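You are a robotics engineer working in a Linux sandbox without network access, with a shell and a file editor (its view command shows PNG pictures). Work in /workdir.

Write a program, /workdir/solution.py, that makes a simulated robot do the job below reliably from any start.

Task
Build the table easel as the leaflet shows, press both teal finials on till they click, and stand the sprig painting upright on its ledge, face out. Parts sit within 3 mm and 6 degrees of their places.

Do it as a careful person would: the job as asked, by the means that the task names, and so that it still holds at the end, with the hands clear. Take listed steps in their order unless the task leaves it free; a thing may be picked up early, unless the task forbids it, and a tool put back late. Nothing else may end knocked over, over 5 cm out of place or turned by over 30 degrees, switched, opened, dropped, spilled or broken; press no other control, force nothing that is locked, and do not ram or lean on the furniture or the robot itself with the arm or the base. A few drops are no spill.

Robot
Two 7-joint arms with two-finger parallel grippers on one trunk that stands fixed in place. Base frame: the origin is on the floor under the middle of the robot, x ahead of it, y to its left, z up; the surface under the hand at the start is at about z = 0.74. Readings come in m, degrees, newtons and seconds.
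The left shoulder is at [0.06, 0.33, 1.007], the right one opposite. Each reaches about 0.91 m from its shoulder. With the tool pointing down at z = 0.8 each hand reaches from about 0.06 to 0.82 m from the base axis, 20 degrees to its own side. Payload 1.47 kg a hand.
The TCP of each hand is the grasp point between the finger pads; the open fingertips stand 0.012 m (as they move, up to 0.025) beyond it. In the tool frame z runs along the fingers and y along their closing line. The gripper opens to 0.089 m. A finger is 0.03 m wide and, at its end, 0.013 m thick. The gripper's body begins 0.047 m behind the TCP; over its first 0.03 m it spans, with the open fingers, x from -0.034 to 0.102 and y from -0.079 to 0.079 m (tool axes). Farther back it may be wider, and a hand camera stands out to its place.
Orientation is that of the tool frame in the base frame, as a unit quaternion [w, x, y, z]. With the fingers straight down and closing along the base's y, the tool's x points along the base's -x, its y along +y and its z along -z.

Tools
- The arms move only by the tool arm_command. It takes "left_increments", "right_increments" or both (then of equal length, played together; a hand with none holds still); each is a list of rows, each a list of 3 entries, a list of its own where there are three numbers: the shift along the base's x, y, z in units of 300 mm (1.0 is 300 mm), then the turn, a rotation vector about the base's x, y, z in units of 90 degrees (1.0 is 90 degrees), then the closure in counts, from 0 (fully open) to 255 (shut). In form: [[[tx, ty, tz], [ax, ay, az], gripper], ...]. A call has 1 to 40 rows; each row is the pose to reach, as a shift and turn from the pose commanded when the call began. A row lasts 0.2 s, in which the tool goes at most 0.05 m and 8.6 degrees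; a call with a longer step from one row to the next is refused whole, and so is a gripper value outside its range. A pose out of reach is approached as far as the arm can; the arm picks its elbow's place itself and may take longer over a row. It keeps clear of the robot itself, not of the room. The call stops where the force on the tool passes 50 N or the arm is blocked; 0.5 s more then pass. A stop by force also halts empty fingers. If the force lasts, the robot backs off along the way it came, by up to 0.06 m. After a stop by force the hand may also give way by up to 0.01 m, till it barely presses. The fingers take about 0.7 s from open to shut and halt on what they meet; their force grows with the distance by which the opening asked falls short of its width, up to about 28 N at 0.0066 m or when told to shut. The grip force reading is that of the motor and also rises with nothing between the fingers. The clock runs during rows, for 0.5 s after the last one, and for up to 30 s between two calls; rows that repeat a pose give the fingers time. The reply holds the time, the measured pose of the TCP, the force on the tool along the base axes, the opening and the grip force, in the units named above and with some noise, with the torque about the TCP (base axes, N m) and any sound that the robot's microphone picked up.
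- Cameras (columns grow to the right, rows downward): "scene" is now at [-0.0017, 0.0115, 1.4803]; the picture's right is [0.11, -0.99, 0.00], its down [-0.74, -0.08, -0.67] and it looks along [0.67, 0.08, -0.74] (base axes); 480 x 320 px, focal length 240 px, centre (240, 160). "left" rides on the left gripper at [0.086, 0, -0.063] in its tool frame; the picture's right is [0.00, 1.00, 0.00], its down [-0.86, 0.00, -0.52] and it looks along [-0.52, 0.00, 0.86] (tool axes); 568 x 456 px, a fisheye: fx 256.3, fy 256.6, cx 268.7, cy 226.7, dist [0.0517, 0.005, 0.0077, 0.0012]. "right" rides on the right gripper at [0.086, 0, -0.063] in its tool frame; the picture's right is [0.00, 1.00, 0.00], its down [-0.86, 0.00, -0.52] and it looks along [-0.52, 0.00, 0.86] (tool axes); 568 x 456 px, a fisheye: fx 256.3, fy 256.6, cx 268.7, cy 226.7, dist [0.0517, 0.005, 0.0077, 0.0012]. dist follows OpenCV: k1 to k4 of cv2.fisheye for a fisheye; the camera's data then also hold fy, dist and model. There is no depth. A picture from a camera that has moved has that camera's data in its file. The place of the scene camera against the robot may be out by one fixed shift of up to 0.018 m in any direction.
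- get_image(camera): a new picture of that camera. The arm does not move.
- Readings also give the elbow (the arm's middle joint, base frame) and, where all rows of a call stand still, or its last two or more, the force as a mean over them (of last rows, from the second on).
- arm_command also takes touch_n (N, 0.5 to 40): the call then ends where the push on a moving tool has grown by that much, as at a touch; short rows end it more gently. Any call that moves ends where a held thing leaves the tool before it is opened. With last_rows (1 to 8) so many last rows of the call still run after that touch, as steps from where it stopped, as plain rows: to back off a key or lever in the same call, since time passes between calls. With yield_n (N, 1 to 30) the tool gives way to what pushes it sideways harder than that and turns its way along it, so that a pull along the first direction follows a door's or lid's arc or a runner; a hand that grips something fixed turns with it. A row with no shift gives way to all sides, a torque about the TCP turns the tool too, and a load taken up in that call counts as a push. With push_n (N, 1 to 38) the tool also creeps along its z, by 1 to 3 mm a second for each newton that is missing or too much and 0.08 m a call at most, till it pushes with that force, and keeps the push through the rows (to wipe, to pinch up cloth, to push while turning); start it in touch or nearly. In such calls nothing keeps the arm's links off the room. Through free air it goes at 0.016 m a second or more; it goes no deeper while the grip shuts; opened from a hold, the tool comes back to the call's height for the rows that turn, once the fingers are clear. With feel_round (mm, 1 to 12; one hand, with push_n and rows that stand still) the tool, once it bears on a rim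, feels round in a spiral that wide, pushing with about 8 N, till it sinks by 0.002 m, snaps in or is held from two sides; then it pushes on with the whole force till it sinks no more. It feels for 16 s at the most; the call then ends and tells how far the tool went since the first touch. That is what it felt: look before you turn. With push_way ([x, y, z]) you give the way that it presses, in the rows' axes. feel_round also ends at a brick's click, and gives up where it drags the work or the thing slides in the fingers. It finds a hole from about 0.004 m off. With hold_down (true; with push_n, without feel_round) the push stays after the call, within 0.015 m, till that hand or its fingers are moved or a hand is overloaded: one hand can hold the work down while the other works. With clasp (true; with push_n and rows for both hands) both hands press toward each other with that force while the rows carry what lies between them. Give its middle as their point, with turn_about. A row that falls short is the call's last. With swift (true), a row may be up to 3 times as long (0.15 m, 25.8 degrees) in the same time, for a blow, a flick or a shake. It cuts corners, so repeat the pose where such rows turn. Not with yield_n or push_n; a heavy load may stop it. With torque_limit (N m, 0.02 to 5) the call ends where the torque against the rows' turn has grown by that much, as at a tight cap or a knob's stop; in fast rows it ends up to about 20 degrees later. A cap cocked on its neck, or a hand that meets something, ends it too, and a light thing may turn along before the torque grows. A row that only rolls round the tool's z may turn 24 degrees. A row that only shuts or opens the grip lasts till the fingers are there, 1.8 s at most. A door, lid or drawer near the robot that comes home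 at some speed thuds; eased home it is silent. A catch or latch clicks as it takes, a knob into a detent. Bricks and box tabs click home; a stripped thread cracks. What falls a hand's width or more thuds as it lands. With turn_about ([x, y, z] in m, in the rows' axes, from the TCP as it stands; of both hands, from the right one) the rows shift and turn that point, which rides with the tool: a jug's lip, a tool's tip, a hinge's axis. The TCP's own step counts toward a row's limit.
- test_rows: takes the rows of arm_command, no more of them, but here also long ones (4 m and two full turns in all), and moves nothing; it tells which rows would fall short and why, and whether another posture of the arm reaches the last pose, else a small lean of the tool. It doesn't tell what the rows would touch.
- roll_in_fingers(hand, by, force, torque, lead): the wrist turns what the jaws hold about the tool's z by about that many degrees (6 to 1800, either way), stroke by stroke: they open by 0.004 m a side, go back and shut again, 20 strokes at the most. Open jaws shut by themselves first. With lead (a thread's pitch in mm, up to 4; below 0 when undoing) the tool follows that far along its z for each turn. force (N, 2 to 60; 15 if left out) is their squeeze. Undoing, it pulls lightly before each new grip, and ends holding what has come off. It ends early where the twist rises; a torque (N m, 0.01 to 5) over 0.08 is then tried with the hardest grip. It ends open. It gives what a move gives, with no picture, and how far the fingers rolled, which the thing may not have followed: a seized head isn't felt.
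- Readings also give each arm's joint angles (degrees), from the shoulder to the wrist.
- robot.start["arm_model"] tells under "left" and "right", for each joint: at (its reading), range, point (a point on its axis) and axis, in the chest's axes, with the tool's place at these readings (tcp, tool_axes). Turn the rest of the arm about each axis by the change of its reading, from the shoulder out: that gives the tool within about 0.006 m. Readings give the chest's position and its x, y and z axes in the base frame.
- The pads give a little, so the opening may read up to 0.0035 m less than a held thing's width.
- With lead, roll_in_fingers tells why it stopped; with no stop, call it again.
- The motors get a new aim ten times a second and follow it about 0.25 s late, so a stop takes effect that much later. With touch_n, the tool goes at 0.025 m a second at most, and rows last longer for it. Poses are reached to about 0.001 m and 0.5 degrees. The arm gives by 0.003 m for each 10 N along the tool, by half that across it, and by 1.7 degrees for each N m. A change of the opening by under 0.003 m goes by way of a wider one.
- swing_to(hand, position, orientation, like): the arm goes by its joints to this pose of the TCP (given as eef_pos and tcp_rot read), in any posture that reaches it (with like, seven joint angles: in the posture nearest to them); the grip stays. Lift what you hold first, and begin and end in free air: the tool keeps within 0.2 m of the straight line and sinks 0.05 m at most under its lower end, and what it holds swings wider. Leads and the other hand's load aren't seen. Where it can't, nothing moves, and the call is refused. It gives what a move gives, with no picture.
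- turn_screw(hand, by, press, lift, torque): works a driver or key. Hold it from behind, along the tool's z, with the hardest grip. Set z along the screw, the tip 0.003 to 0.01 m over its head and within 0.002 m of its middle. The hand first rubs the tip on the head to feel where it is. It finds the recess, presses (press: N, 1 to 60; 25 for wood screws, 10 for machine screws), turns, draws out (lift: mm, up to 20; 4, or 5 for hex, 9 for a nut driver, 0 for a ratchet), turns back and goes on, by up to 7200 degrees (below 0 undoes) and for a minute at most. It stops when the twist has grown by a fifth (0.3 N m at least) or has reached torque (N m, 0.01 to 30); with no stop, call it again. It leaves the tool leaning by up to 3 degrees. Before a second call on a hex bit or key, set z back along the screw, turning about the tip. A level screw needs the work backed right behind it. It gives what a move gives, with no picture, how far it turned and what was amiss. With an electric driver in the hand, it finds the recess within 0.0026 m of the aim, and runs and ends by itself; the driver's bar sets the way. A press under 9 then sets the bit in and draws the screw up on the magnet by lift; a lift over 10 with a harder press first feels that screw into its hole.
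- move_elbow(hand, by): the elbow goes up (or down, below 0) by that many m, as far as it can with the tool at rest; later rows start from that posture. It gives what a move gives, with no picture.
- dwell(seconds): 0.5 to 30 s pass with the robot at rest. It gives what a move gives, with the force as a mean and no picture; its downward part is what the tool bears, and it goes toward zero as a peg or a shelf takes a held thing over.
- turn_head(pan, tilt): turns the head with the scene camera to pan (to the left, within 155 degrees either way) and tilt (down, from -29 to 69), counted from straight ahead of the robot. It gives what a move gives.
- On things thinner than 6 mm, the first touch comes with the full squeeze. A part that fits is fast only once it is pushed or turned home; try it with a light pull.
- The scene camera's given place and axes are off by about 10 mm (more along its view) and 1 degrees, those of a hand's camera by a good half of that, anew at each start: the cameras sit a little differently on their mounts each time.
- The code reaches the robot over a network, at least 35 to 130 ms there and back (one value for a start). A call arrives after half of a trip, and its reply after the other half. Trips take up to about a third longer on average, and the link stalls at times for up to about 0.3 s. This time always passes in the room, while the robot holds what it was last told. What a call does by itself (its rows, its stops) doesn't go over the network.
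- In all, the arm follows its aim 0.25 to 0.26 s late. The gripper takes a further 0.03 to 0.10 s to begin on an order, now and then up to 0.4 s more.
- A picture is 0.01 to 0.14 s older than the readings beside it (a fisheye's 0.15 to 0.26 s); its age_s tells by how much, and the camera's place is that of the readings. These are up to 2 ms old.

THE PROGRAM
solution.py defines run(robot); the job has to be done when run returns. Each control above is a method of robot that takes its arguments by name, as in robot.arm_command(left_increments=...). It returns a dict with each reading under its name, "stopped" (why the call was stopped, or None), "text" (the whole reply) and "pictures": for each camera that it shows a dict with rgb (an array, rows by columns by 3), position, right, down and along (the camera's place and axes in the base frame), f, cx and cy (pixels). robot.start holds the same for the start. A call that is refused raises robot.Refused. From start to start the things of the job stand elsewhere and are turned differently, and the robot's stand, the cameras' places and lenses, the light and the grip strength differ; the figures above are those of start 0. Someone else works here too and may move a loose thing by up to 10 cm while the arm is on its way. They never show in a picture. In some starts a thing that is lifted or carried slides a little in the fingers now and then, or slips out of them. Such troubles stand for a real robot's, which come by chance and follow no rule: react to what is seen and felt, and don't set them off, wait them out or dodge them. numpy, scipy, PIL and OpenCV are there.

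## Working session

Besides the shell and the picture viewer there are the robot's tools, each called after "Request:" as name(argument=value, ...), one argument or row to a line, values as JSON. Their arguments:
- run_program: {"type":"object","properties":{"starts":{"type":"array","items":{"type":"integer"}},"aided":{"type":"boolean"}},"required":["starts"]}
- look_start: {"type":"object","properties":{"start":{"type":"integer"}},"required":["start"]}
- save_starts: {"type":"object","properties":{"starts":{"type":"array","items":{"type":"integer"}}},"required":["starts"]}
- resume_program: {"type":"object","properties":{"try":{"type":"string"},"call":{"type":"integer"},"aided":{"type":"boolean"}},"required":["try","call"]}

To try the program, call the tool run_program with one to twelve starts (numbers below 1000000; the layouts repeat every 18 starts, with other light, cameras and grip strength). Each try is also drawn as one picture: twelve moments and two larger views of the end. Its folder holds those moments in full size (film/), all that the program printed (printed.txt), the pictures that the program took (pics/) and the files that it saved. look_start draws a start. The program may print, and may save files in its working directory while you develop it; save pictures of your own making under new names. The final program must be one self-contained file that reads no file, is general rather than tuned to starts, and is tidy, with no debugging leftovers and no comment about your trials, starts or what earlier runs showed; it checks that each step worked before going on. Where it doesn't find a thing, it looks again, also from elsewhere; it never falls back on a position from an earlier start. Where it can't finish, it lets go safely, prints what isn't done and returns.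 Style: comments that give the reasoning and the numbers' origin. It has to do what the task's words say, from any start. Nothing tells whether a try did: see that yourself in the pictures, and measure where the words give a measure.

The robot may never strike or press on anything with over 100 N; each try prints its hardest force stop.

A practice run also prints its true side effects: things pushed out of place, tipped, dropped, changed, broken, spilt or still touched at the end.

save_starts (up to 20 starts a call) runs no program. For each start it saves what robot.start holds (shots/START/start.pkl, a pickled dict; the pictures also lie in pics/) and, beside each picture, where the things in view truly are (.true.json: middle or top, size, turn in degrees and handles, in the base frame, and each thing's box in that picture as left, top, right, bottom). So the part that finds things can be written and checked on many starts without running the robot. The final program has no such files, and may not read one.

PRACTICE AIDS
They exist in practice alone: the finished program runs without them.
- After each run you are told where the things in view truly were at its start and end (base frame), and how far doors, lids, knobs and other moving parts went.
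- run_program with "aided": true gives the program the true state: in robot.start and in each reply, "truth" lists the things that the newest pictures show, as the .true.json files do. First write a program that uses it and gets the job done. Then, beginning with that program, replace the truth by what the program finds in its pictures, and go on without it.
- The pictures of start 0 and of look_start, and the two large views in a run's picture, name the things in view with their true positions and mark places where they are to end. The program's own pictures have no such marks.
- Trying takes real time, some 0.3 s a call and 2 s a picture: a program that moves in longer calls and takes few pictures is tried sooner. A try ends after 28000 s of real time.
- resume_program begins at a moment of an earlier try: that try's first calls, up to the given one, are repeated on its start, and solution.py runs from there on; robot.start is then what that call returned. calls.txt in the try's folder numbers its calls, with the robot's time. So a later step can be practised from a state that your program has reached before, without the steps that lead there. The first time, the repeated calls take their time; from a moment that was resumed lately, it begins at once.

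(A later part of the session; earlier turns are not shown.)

```bash
cd /workdir; cat src/a_geom.py src/b_view.py src/c_arm.py
```

```text
"""Build the table easel of the leaflet and stand the painting on it.

The hand cameras first calibrate their own mounts and map the table. Each part is then found by
fitting its edges to pictures, picked, measured again in the fingers, aligned with its slot or pegs
and lowered by touch. After every move the program looks at what is really there and does the first
step of the leaflet that is still open, so a part that was moved, slid or fell is simply taken anew.

Lengths are in metres and angles in degrees unless a name or comment says otherwise. A pose is a
4 x 4 matrix. The sizes of the kit and of the gripper were measured in calibrated hand pictures.
"""
import collections
import contextlib
import copy
import functools
import itertools
import time

import cv2
import numpy as np
from scipy.optimize import least_squares
from scipy.spatial import ConvexHull
from scipy.spatial.transform import Rotation

MM = 0.001
X, Y, Z = np.eye(3)


class Trouble(Exception):
    """A step did not go as planned; the job looks again and retries, this many times for the same trouble."""
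    patience = 3


# ---------------------------------------------------------------- poses

def pose(rotation=np.eye(3), position=(0, 0, 0)):
    T = np.eye(4)
    T[:3, :3], T[:3, 3] = rotation, position
    return T


def shift(*offset):
    return pose(position=np.ravel(offset))


def turn(axis, degrees):
    return pose(Rotation.from_rotvec(np.asarray(axis) * degrees, degrees=True).as_matrix())


def inverse(T):
    return pose(T[:3, :3].T, -T[:3, :3].T @ T[:3, 3])


def apply(T, points):
    return np.asarray(points) @ T[:3, :3].T + T[:3, 3]


def unit(v):
    return v / (np.linalg.norm(v, axis=-1, keepdims=True) + 1e-12)


def rotation_between(A, B):
    """Rotation vector (degrees, base axes) that turns pose A into pose B."""
    return Rotation.from_matrix(B[:3, :3] @ A[:3, :3].T).as_rotvec(degrees=True)


def angle_between(A, B):
    return np.linalg.norm(rotation_between(A, B))


def distance(A, B):
    return np.linalg.norm(A[:3, 3] - B[:3, 3])


def heading(T):
    return np.degrees(np.arctan2(T[1, 0], T[0, 0]))


def tilt(T):
    """Angle between a pose's z axis and the vertical."""
    return np.degrees(np.arccos(np.clip(T[2, 2], -1, 1)))


def level(position, yaw):
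    return shift(position) @ turn(Z, yaw)


def between(A, B, step, degrees):
    """Poses from A (left out) to B, none farther than step and degrees from the one before."""
    offset, rotation = B[:3, 3] - A[:3, 3], rotation_between(A, B)
    count = int(np.ceil(max(np.linalg.norm(offset) / step, np.linalg.norm(rotation) / degrees, 1e-9)))
    return [pose(turn(rotation, s)[:3, :3] @ A[:3, :3], A[:3, 3] + s * offset)
            for s in np.arange(1, count + 1) / count]


def along(poses, step, degrees):
    return [T for A, B in zip(poses, poses[1:]) for T in between(A, B, step, degrees)]


# ---------------------------------------------------------------- shapes

class Solid:
    """A convex body: its corners and its face planes (outward normal, offset)."""

    def __init__(self, corners, planes=None):
        self.corners = np.asarray(corners, float)
        if planes is None:
            planes = np.unique(ConvexHull(self.corners).equations.round(7), axis=0)
        self.planes = planes
        self.low, self.high = self.corners.min(0), self.corners.max(0)

    def moved(self, T):
        normals = self.planes[:, :3] @ T[:3, :3].T
        return Solid(apply(T, self.corners), np.c_[normals, self.planes[:, 3] - normals @ T[:3, 3]])

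    def gap(self, points):
        """How far points are outside (a lower bound near corners); below 0 inside."""
        return (points @ self.planes[:, :3].T + self.planes[:, 3]).max(-1)

    def hides(self, points, eye, grow):
        """Which lines of sight from the points to the eye pass through the body, grown by grow."""
        start = points @ self.planes[:, :3].T + self.planes[:, 3] - grow
        fall = start - (self.planes[:, :3] @ eye + self.planes[:, 3] - grow)
        crossing = start / np.where(np.abs(fall) < 1e-9, 1e-9, fall)
        enter = np.where(fall > -1e-9, crossing, 0).max(1)
        leave = np.where(fall > -1e-9, 1, crossing).min(1)
        return np.maximum(enter, 0) < np.minimum(leave, 1)

    def skin(self, spacing):
        """Points all over the surface, about spacing apart."""
        points = []
        for a, b, c in self.corners[ConvexHull(self.corners).simplices]:
            n = int(max(np.linalg.norm([a - b, b - c, c - a], axis=1)) / spacing) + 1
            i, j = np.tril_indices(n + 1)
            points.append(a + np.outer(i / n, b - a) + np.outer(j / n, c - b))
        points = np.vstack([self.corners] + points)
        keep = np.unique(np.round(points / spacing), axis=0, return_index=True)[1]
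        return np.vstack([self.corners, points[keep]])


def box(xs, ys, zs):
    """A block between the given limits, in mm."""
    return Solid(np.array(list(itertools.product(xs, ys, zs))) * MM)


def prism(profile, ys):
    """A convex profile of (x, z) points drawn out along y, in mm."""
    return Solid(np.array([(x, y, z) for x, z in profile for y in ys]) * MM)


def ring(x, y, z, radius, count=16):
    angles = np.arange(count) * 2 * np.pi / count
    return np.c_[x + radius * np.cos(angles), y + radius * np.sin(angles), np.full(count, z)] * MM


def rectangle(xs, ys, z):
    return np.array([(xs[0], ys[0], z), (xs[1], ys[0], z), (xs[1], ys[1], z), (xs[0], ys[1], z)]) * MM


def loop(corners):
    return list(zip(corners, np.roll(corners, -1, axis=0)))


def prism_edges(profile, half):
    faces = [np.array([(x, y, z) for x, z in profile]) * MM for y in (-half, half)]
    return loop(faces[0]) + loop(faces[1]) + list(zip(*faces))


class Shape:
    """A rigid part: convex solids, its sharp edges, and round pieces whose outline depends on the view."""

    def __init__(self, name, solids, edges, rounds=()):
        self.name, self.rounds = name, [Solid(np.vstack(rings)) for rings in rounds]
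        self.solids = solids + self.rounds
        self.corners = np.vstack([s.corners for s in self.solids])
        self.middle = (self.corners.min(0) + self.corners.max(0)) / 2
        samples = []
        for a, b in edges:
            length = np.linalg.norm(b - a) / MM
            count = max(1, round(length / 3), min(7, round(length / 1.7)))   # short edges get more than their share
            samples += [(a + (b - a) * (i + 0.5) / count, unit(b - a)) for i in range(count)]
        self.points, self.tangents = np.reshape(samples, (-1, 2, 3)).transpose(1, 0, 2)

    def skin(self):
        return np.vstack([s.skin(6 * MM) for s in self.solids])

    def at(self, T):
        return [s.moved(T) for s in self.solids]

    def joined(self, members):
        """This part and others, given with their poses in its frame, as one rigid thing."""
        whole = copy.copy(self)
        for shape, T in members:
            whole.solids, whole.rounds = whole.solids + shape.at(T), whole.rounds + [s.moved(T) for s in shape.rounds]
            whole.corners = np.vstack([whole.corners, apply(T, shape.corners)])
            whole.points = np.vstack([whole.points, apply(T, shape.points)])
            whole.tangents = np.vstack([whole.tangents, shape.tangents @ T[:3, :3].T])
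        return whole

    def outline(self, eye):
        """Points and tangents of the edges that an eye (in the part's frame) can see."""
        points, tangents = [self.points], [self.tangents]
        for piece in self.rounds:
            sight = unit(piece.corners.mean(0) - eye)
            across = np.linalg.svd(sight[None])[2][1:]
            rays = piece.corners - eye
            flat = (rays @ across.T) / (rays @ sight)[:, None]
            rim = piece.corners[ConvexHull(flat).vertices]
            spans = np.roll(rim, -1, axis=0) - rim
            counts = np.maximum(1, np.rint(np.linalg.norm(spans, axis=1) / (2.5 * MM))).astype(int)
            index = np.repeat(np.arange(len(rim)), counts)
            share = (np.arange(len(index)) - (np.cumsum(counts) - counts)[index] + 0.5) / counts[index]
            points.append(rim[index] + spans[index] * share[:, None])
            tangents.append(unit(spans[index]))
        points, tangents = np.vstack(points), np.vstack(tangents)
        seen = ~np.any([s.hides(points, eye, -0.15 * MM) for s in self.solids], axis=0)
        return points[seen], tangents[seen]


# The kit, in mm. Each part's frame is level when the part is in its place, with x away from the
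# viewer of the finished easel and the origin on the face that it rests on (the base: its top).
SPAN = 42                  # slots, pegs and holes are this far to either side of the middle
TOE_PEG = (-28.5, 0, 22)   # foot of a side's short peg, on which the ledge sits
TOP_PEG = (24, 0, 150)     # foot of its long peg, which passes through the rail into a finial
RAIL_THICK = 12
LEDGE_FLOOR, LEDGE_LIP = 12, -10    # top of the ledge's floor; inner face of its lip


def make_kit():
    def holes(z):
        return loop(ring(0, SPAN, z, 4.6)) + loop(ring(0, -SPAN, z, 4.6))

    def block(xs, half, zs):
        return prism_edges([(xs[0], zs[0]), (xs[1], zs[0]), (xs[1], zs[1]), (xs[0], zs[1])], half)

    def peg(foot, height):
        x, y, z = foot
        return [ring(x, y, z, 4), ring(x, y, z + height - 1.3, 4), ring(x, y, z + height, 2.7)]

    slots = [e for y in (-SPAN, SPAN) for e in loop(rectangle((-24.6, 24.6), (y - 6.6, y + 6.6), 0))]
    base = Shape("base", [box((-60, 60), (-80, 80), (-18, 0))], block((-60, 60), 80, (-18, 0)) + slots)

    plate = [(45.5, 22), (36, 150), (12, 150), (-18, 35), (-18, 22)]
    profile = plate + [(-45.5, 22), (-45.5, 0), (-24, 0), (-24, -12), (24, -12), (24, 0), (45.5, 0)]
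    side = Shape("side", [prism(plate, (-6, 6)), box((-45.5, 45.5), (-6, 6), (0, 22)),
                          box((-24, 24), (-6, 6), (-12, 0))],
                 prism_edges(profile, 6), [peg(TOE_PEG, 9.5), peg(TOP_PEG, 20)])

    profile = [(-17, 0), (10, 0), (10, LEDGE_FLOOR), (LEDGE_LIP, LEDGE_FLOOR), (LEDGE_LIP, 21), (-17, 21)]
    ledge = Shape("ledge", [box((-17, 10), (-75, 75), (0, LEDGE_FLOOR)), box((-17, LEDGE_LIP), (-75, 75), (0, 21))],
                  prism_edges(profile, 75) + holes(0) + holes(LEDGE_FLOOR))

    rail = Shape("rail", [box((-12, 12), (-66, 66), (0, RAIL_THICK))],
                 block((-12, 12), 66, (0, RAIL_THICK)) + holes(0) + holes(RAIL_THICK))

    rings = [ring(0, 0, z, r, 24) for z, r in ((0, 9), (8, 9), (13.5, 11.5), (17.5, 11.5), (23, 7))]
    finial = Shape("finial", [], [], [rings[:2], rings[1:4], rings[3:]])

    # A wooden panel with the painted sheet on its front; it is the panel's edges that show clearly.
    painting = Shape("painting", [box((-5, 6), (-51, 51), (0, 102)), box((-6, -5), (-49, 49), (2, 100))],
                     block((-5, 6), 51, (0, 102)))

    # The board: origin in the middle of its top. Its blocks hold the sides and the painting upright,
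    # and the leaflet leans backwards behind it.
    solids, edges = [], loop(rectangle((-160, 160), (-390, 390), 0))
    for y in (-190, 190):
        solids.append(box((-110, -10), (y - 20, y + 20), (0, 16)))
        edges += loop(rectangle((-110, -10), (y - 20, y + 20), 16))
    solids += [box(xs, (-315, -245), (0, 22)) for xs in ((58, 68), (82, 92))]
    solids.append(prism([(172, -6), (263, 262), (370, -6)], (-212, 212)))
    return base, side, ledge, rail, finial, painting, Shape("board", solids, edges)


BASE, SIDE, LEDGE, RAIL, FINIAL, PAINTING, BOARD = make_kit()
BOARD_SLAB = box((-160, 160), (-390, 390), (-40, 0))
TABLE_SLAB = box((-1000, 1000), (-1500, 1500), (-300, -6))
SIDE_BLOCKS = [shift(-60 * MM, y * MM, 16 * MM) for y in (190, -190)]   # a side in its block, on the board
PAINTING_BLOCK = shift(75 * MM, -280 * MM, 4 * MM)


# ---------------------------------------------------------------- the gripper's shape

FULL_OPENING = 0.0888


def tip_reach(opening):
    """How far the fingertips stand beyond the TCP: they swing on links (measured by touching the board)."""
    return np.interp(opening, [0, 0.012, 0.027, 0.04, 0.06, FULL_OPENING],
                     [0.0245, 0.0252, 0.0252, 0.0239, 0.0211, 0.0125])


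@functools.lru_cache(maxsize=None)
def hand_shape(opening_mm):
    """The gripper in the tool frame; the first two solids are the pads."""
    tip, gap = tip_reach(opening_mm * MM) / MM, opening_mm / 2

    def finger(sign, outline):
        return Solid(np.array([(x, sign * (gap + out), tip - back) for out, back in outline for x in (-15, 15)]) * MM)

    def section(z, thick, wide, corner):
        return [(sx * x, sy * y, z) for sx in (-1, 1) for sy in (-1, 1)
                for x, y in ((thick, wide - corner), (thick - corner, wide))]

    solids = [finger(sign, [(0, 0), (13, 0), (13, 37), (0, 37)]) for sign in (-1, 1)]
    solids += [finger(sign, [(0, 35), (13, 35), (32, 53), (32, 66), (0, 72)]) for sign in (-1, 1)]
    solids += [Solid(np.array(section(-45, 28, 54, 6) + section(-100, 33, 52, 12)
                              + section(-155, 38, 43, 20)) * MM),
               Solid(np.vstack([ring(0, 0, -150, 40), ring(0, 0, -200, 42)])),   # flange
               box((-10, 10), (-56, 56), (-174, -152)),                          # its plug
               box((-9, 9), (-82, 82), (-88, -50)),                              # outer links
               box((-61, -30), (-18, 18), (-122, -80)),                          # box on the back
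               box((64, 114), (-18, 18), (-104, -54)),                           # camera
               prism([(30, -132), (30, -112), (85, -80), (85, -100)], (-9, 9))]  # its stalk
    # The link that carries each finger reaches lower and farther out than it looks (found by touch).
    solids += [box((-8, 8), (sign * gap, sign * min(gap + 44, 80)), (tip - 72, tip - 35.5 - 0.4 * gap))
               for sign in (-1, 1)]
    return Shape("hand", solids, [])


def hand_at(opening):
    return hand_shape(round(opening / MM))


def clearance(points, solids, enough=0.03):
    """The least gap between points and solids, or enough where it is more."""
    low, high, least = points.min(0) - enough, points.max(0) + enough, enough
    for solid in solids:
        if (solid.low < high).all() and (solid.high > low).all():
            near = points[((points > solid.low - enough) & (points < solid.high + enough)).all(1)]
            if len(near):
                least = min(least, solid.gap(near).min())
    return least


# ---------------------------------------------------------------- pictures

class View:
    """A picture with its camera; a hand's picture also knows where the gripper hides the room."""

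    def __init__(self, picture, tool=None, opening=FULL_OPENING, mount=None):
        self.rgb = np.asarray(picture["rgb"], np.float32)
        self.focal = np.array([picture["f"], picture.get("fy", picture["f"])])
        self.centre, self.dist = np.array([picture["cx"], picture["cy"]]), picture.get("dist")
< truncated lines 344-359 >
...mage radius (in focal lengths) for an angle off its axis, as cv2.fisheye has it."""
        square, (k1, k2, k3, k4) = angle * angle, self.dist
        return angle * (1 + square * (k1 + square * (k2 + square * (k3 + square * k4))))

    def project(self, points):
        local = (points - self.eye) @ self.pose[:3, :3]
        if self.dist is None:
            return local[..., :2] / np.maximum(local[..., 2:], 1e-3) * self.focal + self.centre
        radius = np.hypot(local[..., 0], local[..., 1]) + 1e-12
        scale = self.bend(np.arctan2(radius, local[..., 2])) / radius
        return local[..., :2] * scale[..., None] * self.focal + self.centre

    def rays(self, pixels):
        flat = (pixels - self.centre) / self.focal
        depth = np.ones(flat.shape[:-1])
        if self.dist is not None:
            radius, angles = np.linalg.norm(flat, axis=-1) + 1e-9, np.linspace(0, 1.55, 400)
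            depth = radius / np.tan(np.interp(radius, self.bend(angles), angles))
        return unit(np.concatenate([flat, depth[..., None]], -1)) @ self.pose[:3, :3].T

    def sample(self, image, pixels, method=cv2.INTER_LINEAR):
        """Values of an image at rows of pixels; 0 outside it."""
        pixels = np.asarray(pixels, np.float32)
        return cv2.remap(image, pixels[..., 0], pixels[..., 1], method)

    def open_view(self):
        """1 where the picture shows the room: inside the lens's circle (63 degrees) and beside the gripper."""
        mask = np.zeros(self.rgb.shape[:2], np.uint8)
        mask[3:-3, 3:-3] = 1
        if self.tool is not None:
            lens = np.zeros_like(mask)
            cv2.circle(lens, tuple(self.centre.astype(int).tolist()), int(self.bend(1.1) * self.focal[0]), 1, -1)
            mask &= lens
            for solid in hand_at(self.opening).solids[:5] + hand_at(self.opening).solids[7:8]:
                for a, b, c in solid.corners[ConvexHull(solid.corners).simplices]:
                    rim = np.vstack([np.linspace(a, b, 6), np.linspace(b, c, 6), np.linspace(c, a, 6)])
                    cv2.fillPoly(mask, [self.project(apply(self.tool, rim)).round().astype(np.int32)], 0)
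            mask = cv2.erode(mask, np.ones((5, 5), np.uint8))
        return mask

    def sees(self, points, solids=(), grow=1.0 * MM):
        """Which points are in the open part of the picture and not behind one of the solids."""
        if not len(points):
            return np.zeros(0, bool)
        seen = self.sample(self.open_view, self.project(points)[None], cv2.INTER_NEAREST)[0] > 0
        low, high = np.minimum(points.min(0), self.eye) - abs(grow), np.maximum(points.max(0), self.eye) + abs(grow)
        for solid in solids:
            if (solid.low < high).all() and (solid.high > low).all():
                seen[seen] = ~solid.hides(points[seen], self.eye, grow)
        return seen

    def smooth(self):
        return cv2.GaussianBlur(self.rgb, (0, 0), 0.6)

    def edges(self):
        return edge_maps(self.smooth)

    def edges_near(self, reach):
        """The edge maps, widened so that an edge still counts from about reach pixels away."""
        reach = int(np.clip(round(reach), 0, 9))
        if reach not in self.widened:
            self.widened[reach] = widen(self.edges, reach)
        return self.widened[reach]


BINS = 12          # directions that an edge map tells apart
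FAINT = 0.022      # slope (share of the local brightness a pixel) that counts half; wood grain stays under it


def firmness(slope):
    return slope ** 2 / (slope ** 2 + FAINT ** 2)


def edge_maps(image):
    """For each direction of the normal, how firmly (0 to 255) each pixel lies on such an edge."""
    light = cv2.GaussianBlur(image.mean(2), (0, 0), 3) + 25
    gx, gy = (cv2.Sobel(image, -1, dx, 1 - dx, scale=1 / 8) for dx in (1, 0))
    cosine, sine = (gx * gx - gy * gy).mean(2), 2 * (gx * gy).mean(2)
    power = np.hypot(cosine, sine) + 1e-9
    crest = np.minimum(1.5 * power / cv2.dilate(power, None), 1)   # thins a strong edge to its middle
    firm = 255 * firmness(np.sqrt(power) / light) * crest
    return np.array([firm * np.maximum((cosine * float(np.cos(a)) + sine * float(np.sin(a))) / power, 0) ** 4
                     for a in np.arange(BINS) * 2 * np.pi / BINS], np.uint8)


def widen(maps, reach):
    if not reach:
        return maps
    disc = cv2.getStructuringElement(cv2.MORPH_ELLIPSE, (2 * ((reach + 1) // 2) + 1,) * 2)
    return np.array([cv2.GaussianBlur(cv2.dilate(m, disc), (0, 0), 0.6 * reach) for m in maps])


def direction_bin(dx, dy):
    """The edge map that belongs to an edge which runs along (dx, dy)."""
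    return np.rint(np.arctan2(dx, -dy) * BINS / np.pi).astype(int) % BINS


# ---------------------------------------------------------------- arms

FINGERS_DOWN = pose(np.diag([1.0, -1.0, -1.0]))   # camera on the far side: the wrist's last joint is mid-range


class Chain:
    """An arm's kinematics from the model in robot.start; angles in radians."""

    def __init__(self, model, chest):
        self.zero = np.radians(model["at"])
        self.low, self.high = np.radians(model["range"]).T
        self.points, self.axes = apply(chest, model["point"]), unit(np.array(model["axis"])) @ chest[:3, :3].T
        self.tool = chest @ pose(Rotation.from_matrix(np.transpose(model["tool_axes"])).as_matrix(), model["tcp"])
        self.skews = [np.cross(np.eye(3), axis) for axis in self.axes]
        self.shoulder = self.points[0]
        # Places to work at keep this far from the joints' ends, for the robot picks its elbow a little
        # differently and a straightened arm gets stuck. Ways between them may use up a third of that.
        self.margins = np.radians([[10, 10, 10, 42, 10, 10, 24], [10, 10, 10, 6, 10, 10, 24]])

    def forward(self, q):
        """The tool's pose, and a point on and the direction of each joint's axis."""
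        R, t, points, axes = np.eye(3), np.zeros(3), np.empty((7, 3)), np.empty((7, 3))
        for i, (angle, skew) in enumerate(zip(q - self.zero, self.skews)):
            points[i], axes[i] = R @ self.points[i] + t, R @ self.axes[i]
            R = R @ (np.eye(3) + np.sin(angle) * skew + (1 - np.cos(angle)) * skew @ skew)
            t = points[i] - R @ self.points[i]
        return pose(R, t) @ self.tool, points, axes

    def solve(self, T, q, rounds=12, strict=True):
        """Joint angles near q for the pose T, with the elbow kept up; None if there are none."""
        weight, margins = np.array([1, 1, 1, 0.3, 0.3, 0.3]), self.margins * (1 if strict else 0.67)
        for count in range(rounds):
            tool, points, axes = self.forward(q)
            error = np.r_[T[:3, 3] - tool[:3, 3], np.radians(rotation_between(tool, T))] * weight
            if count and np.linalg.norm(error) < 0.001:
                return q
            jacobian = np.vstack([np.cross(axes, tool[:3, 3] - points).T, axes.T]) * weight[:, None]
            back = jacobian.T @ np.linalg.inv(jacobian @ jacobian.T + 1e-4 * np.eye(6))
            change = back @ error
            if count < rounds / 2:
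                change -= (np.eye(7) - back @ jacobian)[:, 2] * 0.3 * q[2]
            q = np.clip(q + change * min(1, 0.4 / (np.abs(change).max() + 1e-9)),
                        self.low + margins[0], self.high - margins[1])
        return None

    def roll(self, T):
        """How far the tool is turned from the direction in which the arm reaches out to it."""
        x, y, _ = T[:3, 3] - self.shoulder
        yaw = np.arctan2(T[1, 0] + T[0, 1], T[0, 0] - T[1, 1])
        return (np.arctan2(y, x) - yaw + np.pi) % (2 * np.pi) - np.pi

    def near(self, T):
        """A quick test that rules out poses far out of reach: the wrist lies some 0.24 m behind the TCP."""
        return np.linalg.norm(apply(T, (0, 0, -0.24)) - self.shoulder) < 0.73

    def natural(self, T, strict=True):
        """The plain elbow-up posture for a pose, or None."""
        x, y, _ = T[:3, 3] - self.shoulder
        mirror = np.sign(self.axes[0, 2])   # the left arm's odd joints count backwards
        guess = np.array([np.arctan2(y, x) * mirror, 0.1, 0, 1.8, 0, 1.3, self.roll(T) * mirror])
        return self.solve(T, guess, 24, strict) if self.near(T) else None

    def within_reach(self, T):
        """The pose, drawn in toward the shoulder as far as need be; None if 0.2 m won't do."""
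        inward = unit((self.shoulder - T[:3, 3]) * (1, 1, 0))
        return next((P for P in (shift(inward * d) @ T for d in np.arange(0, 0.21, 0.02))
                     if self.natural(P) is not None), None)

    def halfway(self, A, B):
        """The pose between two, turned the way round that the wrist can go."""
        T = pose(turn(rotation_between(A, B), 0.5)[:3, :3] @ A[:3, :3], (A[:3, 3] + B[:3, 3]) / 2)
        if abs(self.roll(T) - (self.roll(A) + self.roll(B)) / 2) > np.pi / 2:
            T = T @ turn(Z, 180)
        return T

    def wrist(self, q):
        """Centres of balls of 55 mm radius that cover the wrist and the forearm."""
        _, points, axes = self.forward(q)
        over_flange = points[6] + axes[6] * ((points[5] - points[6]) @ axes[6])
        return np.vstack([np.linspace(over_flange, points[5], 3), np.linspace(points[5], points[3], 6)[1:]])


class Arm:
    """One arm: its readings, the pose it was last told, and its basic moves."""

    def __init__(self, robot, readings, name):
        self.robot, self.readings, self.name = robot, readings, name
        self.sign = 1 if name == "left" else -1
        chest = pose(np.transpose(readings["chest axes"]), readings["chest position"])
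        self.chain = Chain(robot.start["arm_model"][name], chest)
        self.aim, self.closure = self.tool, 0
        self.mount = None   # the camera's pose in the tool frame, once calibrated
        self.heard = ""
        self.strained = False   # whether it has fallen short of a pose since it last took the plain posture
        self.rest = level((0.33, 0.52 * self.sign, 1.1), 30 * self.sign) @ FINGERS_DOWN

    def reading(self, key):
        return np.array(self.readings[f"{self.name}_{key}"], float)

    @property
    def tool(self):
        return pose(Rotation.from_quat(np.roll(self.reading("tcp_rot"), -1)).as_matrix(), self.reading("eef_pos"))

    @property
    def opening(self):
        return float(self.reading("width"))

    @property
    def joints(self):
        return np.radians(self.reading("joint angles"))

    def twist(self):
        """By how much the farthest joint is off the plain posture."""
        plain = self.chain.natural(self.tool, strict=False)
        return 180 if plain is None else np.degrees(np.abs(self.joints - plain).max())

    def call(self, control, **arguments):
        try:
            reply = getattr(self.robot, control)(**arguments)
        except self.robot.Refused as refusal:
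            raise Trouble(f"the robot refused: {refusal}") from None
        self.readings.update(reply)
        self.heard += " ".join(line for line in reply["text"].splitlines() if line.startswith("heard"))
        return reply

    def play(self, poses, **options):
        """Go through poses, one a row. Returns why the arm stopped early, or None."""
        for first in range(0, len(poses), 40):
            part = poses[first:first + 40]
            rows = [[((T[:3, 3] - self.aim[:3, 3]) / 0.3).tolist(), (rotation_between(self.aim, T) / 90).tolist(),
                     self.closure] for T in part]
            reply = self.call("arm_command", **{self.name + "_increments": rows}, **options)
            why = reply["stopped"] or ("out of reach" if "out of reach" in reply["text"] else None)
            if not why:
                self.aim = part[-1]
                continue
            self.aim, self.strained = self.tool, self.strained or why == "out of reach"
            if "row's line" in reply["text"]:   # after a touch the aim stays on the way, beside the tool
                way = along([part[0]] + part, 0.2 * MM, 0.5)
                self.aim = min(way, key=lambda T: distance(T, self.aim))
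            return why
        return None

    def move(self, *poses, step=0.04, **options):
        """Go straight from pose to pose; the last row is repeated so that the arm is at rest afterwards."""
        rows = along([self.aim, *poses], step, np.clip(step * 250, 2, 7.5))
        return self.play(rows + rows[-1:], **options)

    def travel(self, *poses, step=0.04):
        far = distance(self.aim, poses[-1]) > 0.06
        why = self.move(*poses, step=step)
        if why:
            raise Trouble(f"the {self.name} arm stopped: {why}")
        if far:   # rows count from the robot's own aim, which a stop leaves a little unknown: learn it back
            self.aim = shift(0.3 * (self.tool[:3, 3] - self.aim[:3, 3])) @ self.aim

    def feel(self, target, force, step=2 * MM):
        """Go slowly to a pose; True if something was touched on the way."""
        why = self.move(target, step=step, touch_n=force)
        if why and "as much as was asked" not in why:
            raise Trouble(f"the {self.name} arm stopped: {why}")
        return bool(why)

    def creep(self, target):
        """A short move close to things, on which nothing should be met."""
        if self.feel(target, 6, step=5 * MM):
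            raise Trouble(f"the {self.name} hand met something")

    def settle(self, target, within, point=(0, 0, 0)):
        """Bring a point of the tool closely to its place: the joints stick by about 1 mm, the readings show it."""
        for _ in range(4):
            error = apply(target, point) - apply(self.tool, point)
            twist = rotation_between(self.tool, target)
            if np.linalg.norm(error * (1, 1, 0.4)) < within and np.linalg.norm(twist) < 0.5:
                return
            aim = pose(turn(twist, 0.7 * (np.linalg.norm(twist) > 0.25))[:3, :3] @ self.aim[:3, :3])
            aim[:3, 3] = apply(self.aim, point) + 0.7 * error - apply(aim, point)
            self.travel(aim, step=0.01)

    def grip(self, opening):
        closure = int(np.clip(round(255 * (1 - opening / FULL_OPENING)), 0, 255))
        if closure != self.closure:
            self.closure = closure
            self.play([self.aim] * 3)

    def swing(self, T):
        """Take the plain posture at a pose in free air."""
        q = self.chain.natural(T)
        self.call("swing_to", hand=self.name, position=T[:3, 3].tolist(), like=np.degrees(q).tolist(),
                  orientation=np.roll(Rotation.from_matrix(T[:3, :3]).as_quat(), 1).tolist())
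        self.aim, self.strained = self.tool, False

    def look(self):
        time.sleep(0.4)   # a picture is a quarter second old: the arm must have been at rest by then
        picture = self.call("get_image", camera=self.name)["pictures"][self.name]
        return View(picture, self.tool, self.opening, self.mount)
```

```bash
cd /workdir; sed -n 1,26p src/b_view.py; cat src/d_see.py
```

```text
# ---------------------------------------------------------------- pictures

class View:
    """A picture with its camera; a hand's picture also knows where the gripper hides the room."""

    def __init__(self, picture, tool=None, opening=FULL_OPENING, mount=None):
        self.rgb = np.asarray(picture["rgb"], np.float32)
        self.focal = np.array([picture["f"], picture.get("fy", picture["f"])])
        self.centre, self.dist = np.array([picture["cx"], picture["cy"]]), picture.get("dist")
        axes = np.transpose([picture["right"], picture["down"], picture["along"]])
        self.pose = pose(Rotation.from_matrix(axes).as_matrix(), picture["position"])
        self.tool, self.opening, self.widened = tool, opening, {}
        if mount is not None:
            self.remount(mount)

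    def remount(self, mount):
        """Place the camera by the tool's reading and its mount: that is truer than its stated place."""
        self.pose = self.tool @ mount

    @property
    def eye(self):
        return self.pose[:3, 3]

    def bend(self, angle):
        """The fisheye's image radius (in focal lengths) for an angle off its axis, as cv2.fisheye has it."""
        square, (k1, k2, k3, k4) = angle * angle, self.dist
# ---------------------------------------------------------------- calibration

def ground_grid(low, high, step):
    """Points (rows along y, columns along x) of a level patch, at z = 0."""
    xs, ys = np.meshgrid(np.arange(low[0], high[0], step), np.arange(low[1], high[1], step))
    return np.stack([xs, ys, 0 * xs], -1)


def match_patches(views, grid, reach):
    """Pairs of views and the points of a level grid at which both show the same bit of texture."""
    half, flats, masks, pairs = 10, [], [], []
    for view in views:
        pixels = view.project(grid)
        flat = np.log(np.maximum(view.sample(view.rgb.mean(2), pixels, cv2.INTER_CUBIC), 0) + 12)
        mask = view.sample(view.open_view, pixels, cv2.INTER_NEAREST)
        mask[np.linalg.norm(grid - view.eye, axis=2) > 0.45] = 0   # too coarse from farther away
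        flats.append(cv2.GaussianBlur(flat, (0, 0), 0.9) - cv2.GaussianBlur(flat, (0, 0), 5))
        masks.append(cv2.erode(mask, np.ones((2 * half + 5,) * 2, np.uint8)))
    wide = half + reach
    for i, flat in enumerate(flats):
        corners = cv2.goodFeaturesToTrack(flat, 250, 0.002, 14, mask=masks[i], blockSize=9)
        for (x, y), j in itertools.product([] if corners is None else corners[:, 0].astype(int), range(len(views))):
            if j == i or not masks[j][y, x] or min(x, y, flat.shape[1] - 1 - x, flat.shape[0] - 1 - y) < wide:
                continue
            likeness = cv2.matchTemplate(flats[j][y - wide:y + wide + 1, x - wide:x + wide + 1],
                                         flat[y - half:y + half + 1, x - half:x + half + 1], cv2.TM_CCOEFF_NORMED)
            _, best, _, (a, b) = cv2.minMaxLoc(likeness)
            if best < 0.8 or min(a, b) == 0 or max(a, b) == 2 * reach:
                continue
            n = likeness[b - 1:b + 2, a - 1:a + 2].astype(float)
            cross = (n[0, 2] + n[2, 0] - n[0, 0] - n[2, 2]) / 4
            sharpness = np.array([[2 * best - n[1, 0] - n[1, 2], cross], [cross, 2 * best - n[0, 1] - n[2, 1]]])
            if np.linalg.eigvalsh(sharpness)[0] > 0.02:   # a spot, not a line
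                peak = np.linalg.solve(sharpness, [n[1, 2] - n[1, 0], n[2, 1] - n[0, 1]]) / 2 + (a - reach, b - reach)
                pairs.append((i, j, *grid[y, x], *(grid[y, x] + np.r_[peak, 0] * (grid[0, 1, 0] - grid[0, 0, 0]))))
    pairs = np.reshape(pairs, (-1, 8))
    return pairs[:, 0].astype(int), pairs[:, 1].astype(int), pairs[:, 2:5], pairs[:, 5:]


def calibrate(views, height):
    """A hand camera's true mount: the one with which sight lines to the same spots meet best.

    Also returns the share of lines that then meet within 0.5 mm, as a check.
    """
    eyes = np.array([view.eye for view in views])
    grid = ground_grid(eyes.min(0) - 0.2, eyes.max(0) + 0.2, MM) + height * Z
    stated, change = inverse(views[0].tool) @ views[0].pose, np.zeros(6)

    def mount(change):
        return stated @ shift(change[:3]) @ turn(change[3:], np.degrees(1))

    def cameras():
        return np.array([view.pose[:3, :3] for view in views]), np.array([view.eye for view in views])

    def misses(change):
        for view in views:
            view.remount(mount(change))
        axes, eyes = cameras()
        a, b = np.einsum("nij,nj->ni", axes[first], sight_a), np.einsum("nij,nj->ni", axes[second], sight_b)
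        across_a, across_b = np.cross(eyes[second] - eyes[first], a), np.cross(eyes[second] - eyes[first], b)
        miss = (across_a * b).sum(1) / np.sqrt((across_a ** 2 + across_b ** 2).sum(1) + 1e-12)
        return np.r_[miss / MM, change * np.repeat([25, 20], 3)]   # a weak pull toward the stated mount

    for reach, scales in ((24, (1.5, 0.5)), (5, (0.2,)), (4, (0.2,))):
        first, second, spot_a, spot_b = match_patches(views, grid, reach)
        axes, eyes = cameras()
        sight_a = np.einsum("ni,nij->nj", spot_a - eyes[first], axes[first])
        sight_b = np.einsum("ni,nij->nj", spot_b - eyes[second], axes[second])
        for scale in scales:
            change = least_squares(misses, change, loss="cauchy", f_scale=scale, x_scale=MM).x
        met = np.abs(misses(change)[:-6]) < 0.5
    return mount(change), met.sum() / max(len(met), 100)


# ---------------------------------------------------------------- fitting a part to pictures

def moves(steps, frame):
    """Rigid motions from rows of (shift, rotation vector in degrees), given in a frame's axes about its origin."""
    T = np.tile(np.eye(4), (len(steps), 1, 1))
    T[:, :3, :3], T[:, :3, 3] = Rotation.from_rotvec(steps[:, 3:], degrees=True).as_matrix(), steps[:, :3]
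    return frame @ T @ inverse(frame)


def visible_edges(shape, T, views, others):
    """For the nearest views that show some of a part: the view and the edge points and tangents (part's frame)."""
    found = []
    for view in sorted(views, key=lambda view: distance(view.pose, T)):
        if len(found) == 5 and shape is not BOARD:
            break
        if not view.sees(apply(T, np.vstack([shape.corners, shape.points]))).any():
            continue
        points, tangents = shape.outline(apply(inverse(T), view.eye))
        sight = unit(apply(T, points) - view.eye)
        seen = view.sees(apply(T, points), others) & (np.abs((tangents @ T[:3, :3].T * sight).sum(1)) < 0.95)
        if seen.sum() >= 8:
            found.append((view, points[seen], tangents[seen]))
    return found


def rate(poses, edges, reach):
    """How well each of many poses lays the edges on edges of the pictures (0 to 1), give or take reach."""
    total, count = np.zeros(len(poses)), 0
    thin = max(1, sum(len(points) for _, points, _ in edges) // 160)
    for view, points, tangents in edges:
        places = points[::thin] @ poses[:, :3, :3].transpose(0, 2, 1) + poses[:, None, :3, 3]
        pixels = view.project(places)
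        way = view.project(places + MM * tangents[::thin] @ poses[:, :3, :3].transpose(0, 2, 1)) - pixels
        maps = view.edges_near(reach * view.focal[0] / np.linalg.norm(places[0].mean(0) - view.eye))
        u, v = (np.clip(np.rint(pixels[..., k]).astype(int), 0, maps.shape[2 - k] - 1) for k in (0, 1))
        total += (maps[direction_bin(way[..., 0], way[..., 1]), v, u] * view.open_view[v, u]).sum(1)
        count += u.shape[1]
    return total / (255 * max(count, 1))


def nearest_edges(view, places, tangents, reach):
    """For points of a model edge: their normals in the picture, and the way to and firmness of the edge there."""
    pixels = view.project(places)
    way = unit(view.project(places + MM * tangents) - pixels)
    normals = way[:, ::-1] * (1, -1)
    offsets = np.arange(-2.5 * reach - 1.5, 2.5 * reach + 1.51, 0.5)
    lines = pixels[:, None] + offsets[:, None] * normals[:, None]
    strips = np.array([view.sample(view.smooth, lines + k * way[:, None], cv2.INTER_CUBIC) for k in (-1.2, 0, 1.2)])
    profile = strips.mean(0)
    slope = np.sqrt(((profile[:, 2:] - profile[:, :-2]) ** 2).mean(2))
    lengthwise = np.sqrt(((strips[2] - strips[0]) ** 2).mean(2))[:, 2:-2] / 2.4
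    left, middle, right = slope[:, :-2], slope[:, 1:-1], slope[:, 2:]
    firm = firmness(np.maximum(middle - lengthwise, 0) / (profile.mean((1, 2))[:, None] + 25))
    firm *= (middle >= left) & (middle > right)
    offset = offsets[2:-2] + 0.25 * (right - left) / np.maximum(2 * middle - left - right, 1e-6)
    pick = np.arange(len(places)), (firm * np.sqrt(middle) * np.exp(-0.5 * (offset / reach) ** 2)).argmax(1)
    return normals, np.clip(offset[pick], -3 * reach, 3 * reach), firm[pick]


class Fit:
    """A part's pose, the share of its visible edges that the pictures bear out, and how many points that was."""

    def __init__(self, T, support=0.0, count=0):
        self.pose, self.support, self.count = T, support, count


def edge_equations(view, T, points, tangents, reach, frames):
    """What lays a part's edge points on the picture's edges: weighted slopes (six for each frame in which
    the part could be moved) and ways in pixels, and how well each point is borne out already."""
    places, step = apply(T, points), np.repeat([0.1 * MM, 0.1], 3)
    normals, offset, firm = nearest_edges(view, places, tangents @ T[:3, :3].T, reach)
    nudged = np.array([apply(M, places) for frame in frames for M in moves(np.diag(step), frame)])
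    slopes = ((view.project(nudged) - view.project(places)) * normals).sum(2).T / np.tile(step, len(frames))
    # Errors of neighbouring points go together, so each counts as if it were 1.2 pixels unsure.
    weight = np.sqrt(firm) / (1 + (offset / reach) ** 2) / 1.2
    return slopes * weight[:, None], offset * weight, firm * np.exp(-0.5 * (offset / 0.8) ** 2)


def refine(shape, T, views, others, guess, spread, frame):
    """Slide the part's edges onto the nearest ones in the pictures, held near the guess by its spread."""
    for reach in (2.0, 2.0, 1.2, 1.2, 0.8, 0.8):
        if reach > 1.5:
            edges = visible_edges(shape, T, views, others)
        if not edges:
            return Fit(T)
        change = inverse(frame) @ T @ inverse(guess) @ frame
        back = -np.r_[change[:3, 3], rotation_between(np.eye(4), change)] / spread
        slopes, ways, borne = map(np.concatenate, zip(*(edge_equations(view, T, points, tangents, reach, [frame])
                                                        for view, points, tangents in edges)))
        step = np.linalg.lstsq(np.vstack([np.diag(1 / spread), slopes]), np.r_[back, ways], rcond=None)[0]
        T = moves(step[None], frame)[0] @ T
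    return Fit(T, borne.mean(), len(borne))


def recalibrate(views, things, fixed):
    """A camera's mount, corrected together with the poses of things (shape, pose) that stand among fixed solids.

    The flat table leaves a shift of the camera and a turn of it hard to tell apart; tall parts do not.
    """
    spread = np.r_[2 * MM, 2 * MM, 2 * MM, 0.4, 0.4, 0.4, [2 * MM, 2 * MM, 0.5 * MM, 0.1, 0.1, 1] * len(things)]
    mount, total = inverse(views[0].tool) @ views[0].pose, np.zeros(len(spread))
    for reach in (2.5, 2.0, 1.5, 1.2, 0.8, 0.8):
        rows, ways = [np.diag(1 / spread)], [-total / spread]
        for i, (shape, T) in enumerate(things):
            others = fixed + [solid for other, P in things if P is not T for solid in other.at(P)]
            for view, points, tangents in visible_edges(shape, T, views, others):
                slopes, way, _ = edge_equations(view, T, points, tangents, reach, [view.pose, T])
                rows.append(np.hstack([-slopes[:, :6]] + [slopes[:, 6:] * (k == i) for k in range(len(things))]))
                ways.append(way)
        step = np.linalg.lstsq(np.vstack(rows), np.concatenate(ways), rcond=None)[0]
        total, changes = total + step, moves(step.reshape(-1, 6), np.eye(4))
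        mount, things = mount @ changes[0], [(shape, T @ M) for (shape, T), M in zip(things, changes[1:])]
        for view in views:
            view.remount(mount)
    return mount


def locate(shape, guess, views, others, spread, frame=None):
    """The pose near a guess that fits the pictures best.

    spread is how unsure the guess is: shifts in mm, then turns, in the axes and about the origin of frame
    (left out: the base's axes, the part's middle). A cloud of poses is narrowed down round by round.
    """
    frame = shift(apply(guess, shape.middle)) if frame is None else frame
    spread = np.asarray(spread, float) * np.repeat([MM, 1], 3)
    edges = visible_edges(shape, guess, views, others)
    if not edges:
        return Fit(guess)
    arm = apply(inverse(frame) @ guess, shape.corners)
    effect = np.r_[1, 1, 1, [np.radians(np.linalg.norm(np.cross(axis, arm), axis=1).mean()) for axis in np.eye(3)]]
    wide = spread * effect > 0.8 * MM
    random, steps, scatter = np.random.default_rng(0), np.zeros((1, 6)), spread * wide
    while (scatter * effect).max() > 0.8 * MM:
        steps = np.vstack([steps, steps[random.integers(len(steps), size=900)] + random.normal(size=(900, 6)) * scatter])
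        reach = (scatter * effect).max() * 0.3
        merit = rate(moves(steps, frame) @ guess, edges, reach) - 0.006 * ((steps / spread) ** 2).sum(1)
        kept, best = [], merit.max()
        while len(kept) < 8 and merit.max() > best - 0.12:   # the best, but not all from one peak
            kept.append(merit.argmax())
            merit[np.linalg.norm((steps - steps[kept[-1]]) * effect, axis=1) < 2 * reach] = -np.inf
        steps, scatter = steps[kept], np.minimum(scatter, 1.3 * reach / effect)
    fits = [refine(shape, T, views, others, guess, spread, frame) for T in moves(steps[:3], frame) @ guess]
    return max(fits, key=lambda fit: fit.support)


def track(shape, guess, views, others, near, far, frame=None):
    """As locate, for a part that most likely has not moved (near) but may have (far)."""
    kept, moved = (locate(shape, guess, views, others, spread, frame) for spread in (near, far))
    return moved if moved.support > kept.support + 0.03 else kept


def redness(shape, T, views, others):
    """How much redder than green a part looks (logarithm of the ratio)."""
    values = []
    for view in views:
        points = apply(T, shape.skin)
        points = points[view.sees(points, others + shape.at(T), -0.5 * MM)]
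        if len(points):
            colours = view.sample(view.smooth, view.project(points)[None])[0] + 5
            values += np.log(colours[:, 0] / colours[:, 1]).tolist()
    return np.median(values or [0])


# ---------------------------------------------------------------- searching the table

def peaks(scores, count, apart):
    """Rows and columns of the highest values of a map, at least apart cells from each other."""
    scores, found = scores.copy(), []
    for _ in range(count):
        _, _, _, (column, row) = cv2.minMaxLoc(scores)
        found.append((row, column))
        cv2.circle(scores, (column, row), apart, -1.0, -1)
    return found


class Sweep:
    """Pictures redrawn as seen from straight above at chosen heights, to look for parts all over the table."""
    STEP = 3 * MM

    def __init__(self, views, ground):
        self.views, self.ground = views, ground
        self.edges = functools.lru_cache(maxsize=None)(functools.partial(self.layer, self.edge_layers))

    @staticmethod
    def edge_layers(flat):
        return widen(edge_maps(flat), 1)

    def layer(self, measure, height):
        """A measure of the redrawn pictures, averaged over those that show each spot."""
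        total, weights, places = 0, 0.02, self.ground + height * Z
        for view in self.views:
            pixels = view.project(places)
            seen = cv2.erode(view.sample(view.open_view, pixels, cv2.INTER_NEAREST), None)
            steep = unit(view.eye - places)[..., 2]   # slanting views are coarse and often blocked
            weight = (seen * np.maximum(steep, 0) ** 3).astype(np.float32)
            total, weights = total + measure(view.sample(view.smooth, pixels)) * weight, weights + weight
        return total / weights

    def by_edges(self, shape, rest, count):
        """Poses in which a part, resting as in rest, explains most edges."""
        points, tangents = shape.outline(apply(inverse(rest), Z))
        points, tangents = apply(rest, points), tangents @ rest[:3, :3].T
        chosen = np.flatnonzero((np.abs(tangents[:, 2]) < 0.3) & (points[:, 2] > 3 * MM))
        rows, columns = self.ground.shape[:2]
        rim = int(np.linalg.norm(points[:, :2], axis=1).max() / self.STEP) + 2
        heights = np.round(points[chosen, 2] / (4 * MM)) * 4 * MM
        maps = {h: np.pad(self.edges(h), ((0, 0), (rim, rim), (rim, rim))) for h in set(heights)}
        # A long straight edge in the room is no part: the ends and holes must be there as well as the flanks.
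        main = max(tangents[chosen], key=lambda way: (np.abs(tangents[chosen] @ way) > 0.97).sum())
        flank = (np.abs(tangents[chosen] @ main) > 0.97).astype(int)
        best, best_yaw = np.zeros((rows, columns), np.float32), np.zeros((rows, columns))
        for yaw in range(0, 360, 4):
            T, totals = turn(Z, yaw), np.zeros((2, rows, columns), np.float32)
            cells = np.rint(apply(T, points[chosen]) / self.STEP).astype(int) + rim
            bins = direction_bin(*apply(T, tangents[chosen]).T[:2])
            for (u, v, _), k, h, group in zip(cells, bins, heights, flank):
                totals[group] += maps[h][k, v:v + rows, u:u + columns]
            score = np.sqrt(totals.prod(0) / max(np.bincount(flank).prod(), 1)) / 255
            best_yaw[score > best] = yaw
            best = np.maximum(best, score)
        return [level(self.ground[cell], best_yaw[cell]) @ rest for cell in peaks(best, count, 7)]

    def board(self):
        """The board's rough pose, from the largest blue patch, or None if no patch has the board's size."""
        def blue(flat):
            red, _, blue = cv2.split(flat + 8)
            return (blue - red) / (blue + red)

        blueness = self.layer(blue, 0)   # judged against the bluest tenth, since the colour cast varies
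        patch = (blueness > np.percentile(blueness, 90) - 0.08).astype(np.uint8)
        patch = cv2.morphologyEx(patch, cv2.MORPH_OPEN, np.ones((5, 5)))
        patch = cv2.morphologyEx(patch, cv2.MORPH_CLOSE, np.ones((17, 17)))   # bridges the parts that lie on it
        rims = cv2.findContours(patch, cv2.RETR_EXTERNAL, cv2.CHAIN_APPROX_SIMPLE)[0]
        if not rims:
            return None
        middle, size, angle = cv2.minAreaRect(max(rims, key=cv2.contourArea))
        if np.abs(np.sort(size) * self.STEP - (0.32, 0.78)).max() > 0.07:
            return None
        yaw = (angle + 90 * (size[0] > size[1]) + 90) % 180 - 90
        return level(self.ground[0, 0] + np.r_[middle, 0] * self.STEP, yaw)

    def teal_spots(self, count):
        """Where something teal lies: green well over red and, unlike on the blue board, as strong as blue."""
        def teal(flat):
            red, green, blue = cv2.split(flat + 8)
            return np.clip((green - red) / (green + red) - np.maximum(blue - green, 0) / (blue + green), 0, 1)

        scores = cv2.GaussianBlur(self.layer(teal, 15 * MM), (0, 0), 2)
        return [self.ground[cell] for cell in peaks(scores, count, 8) if scores[cell] > 0.06]
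```

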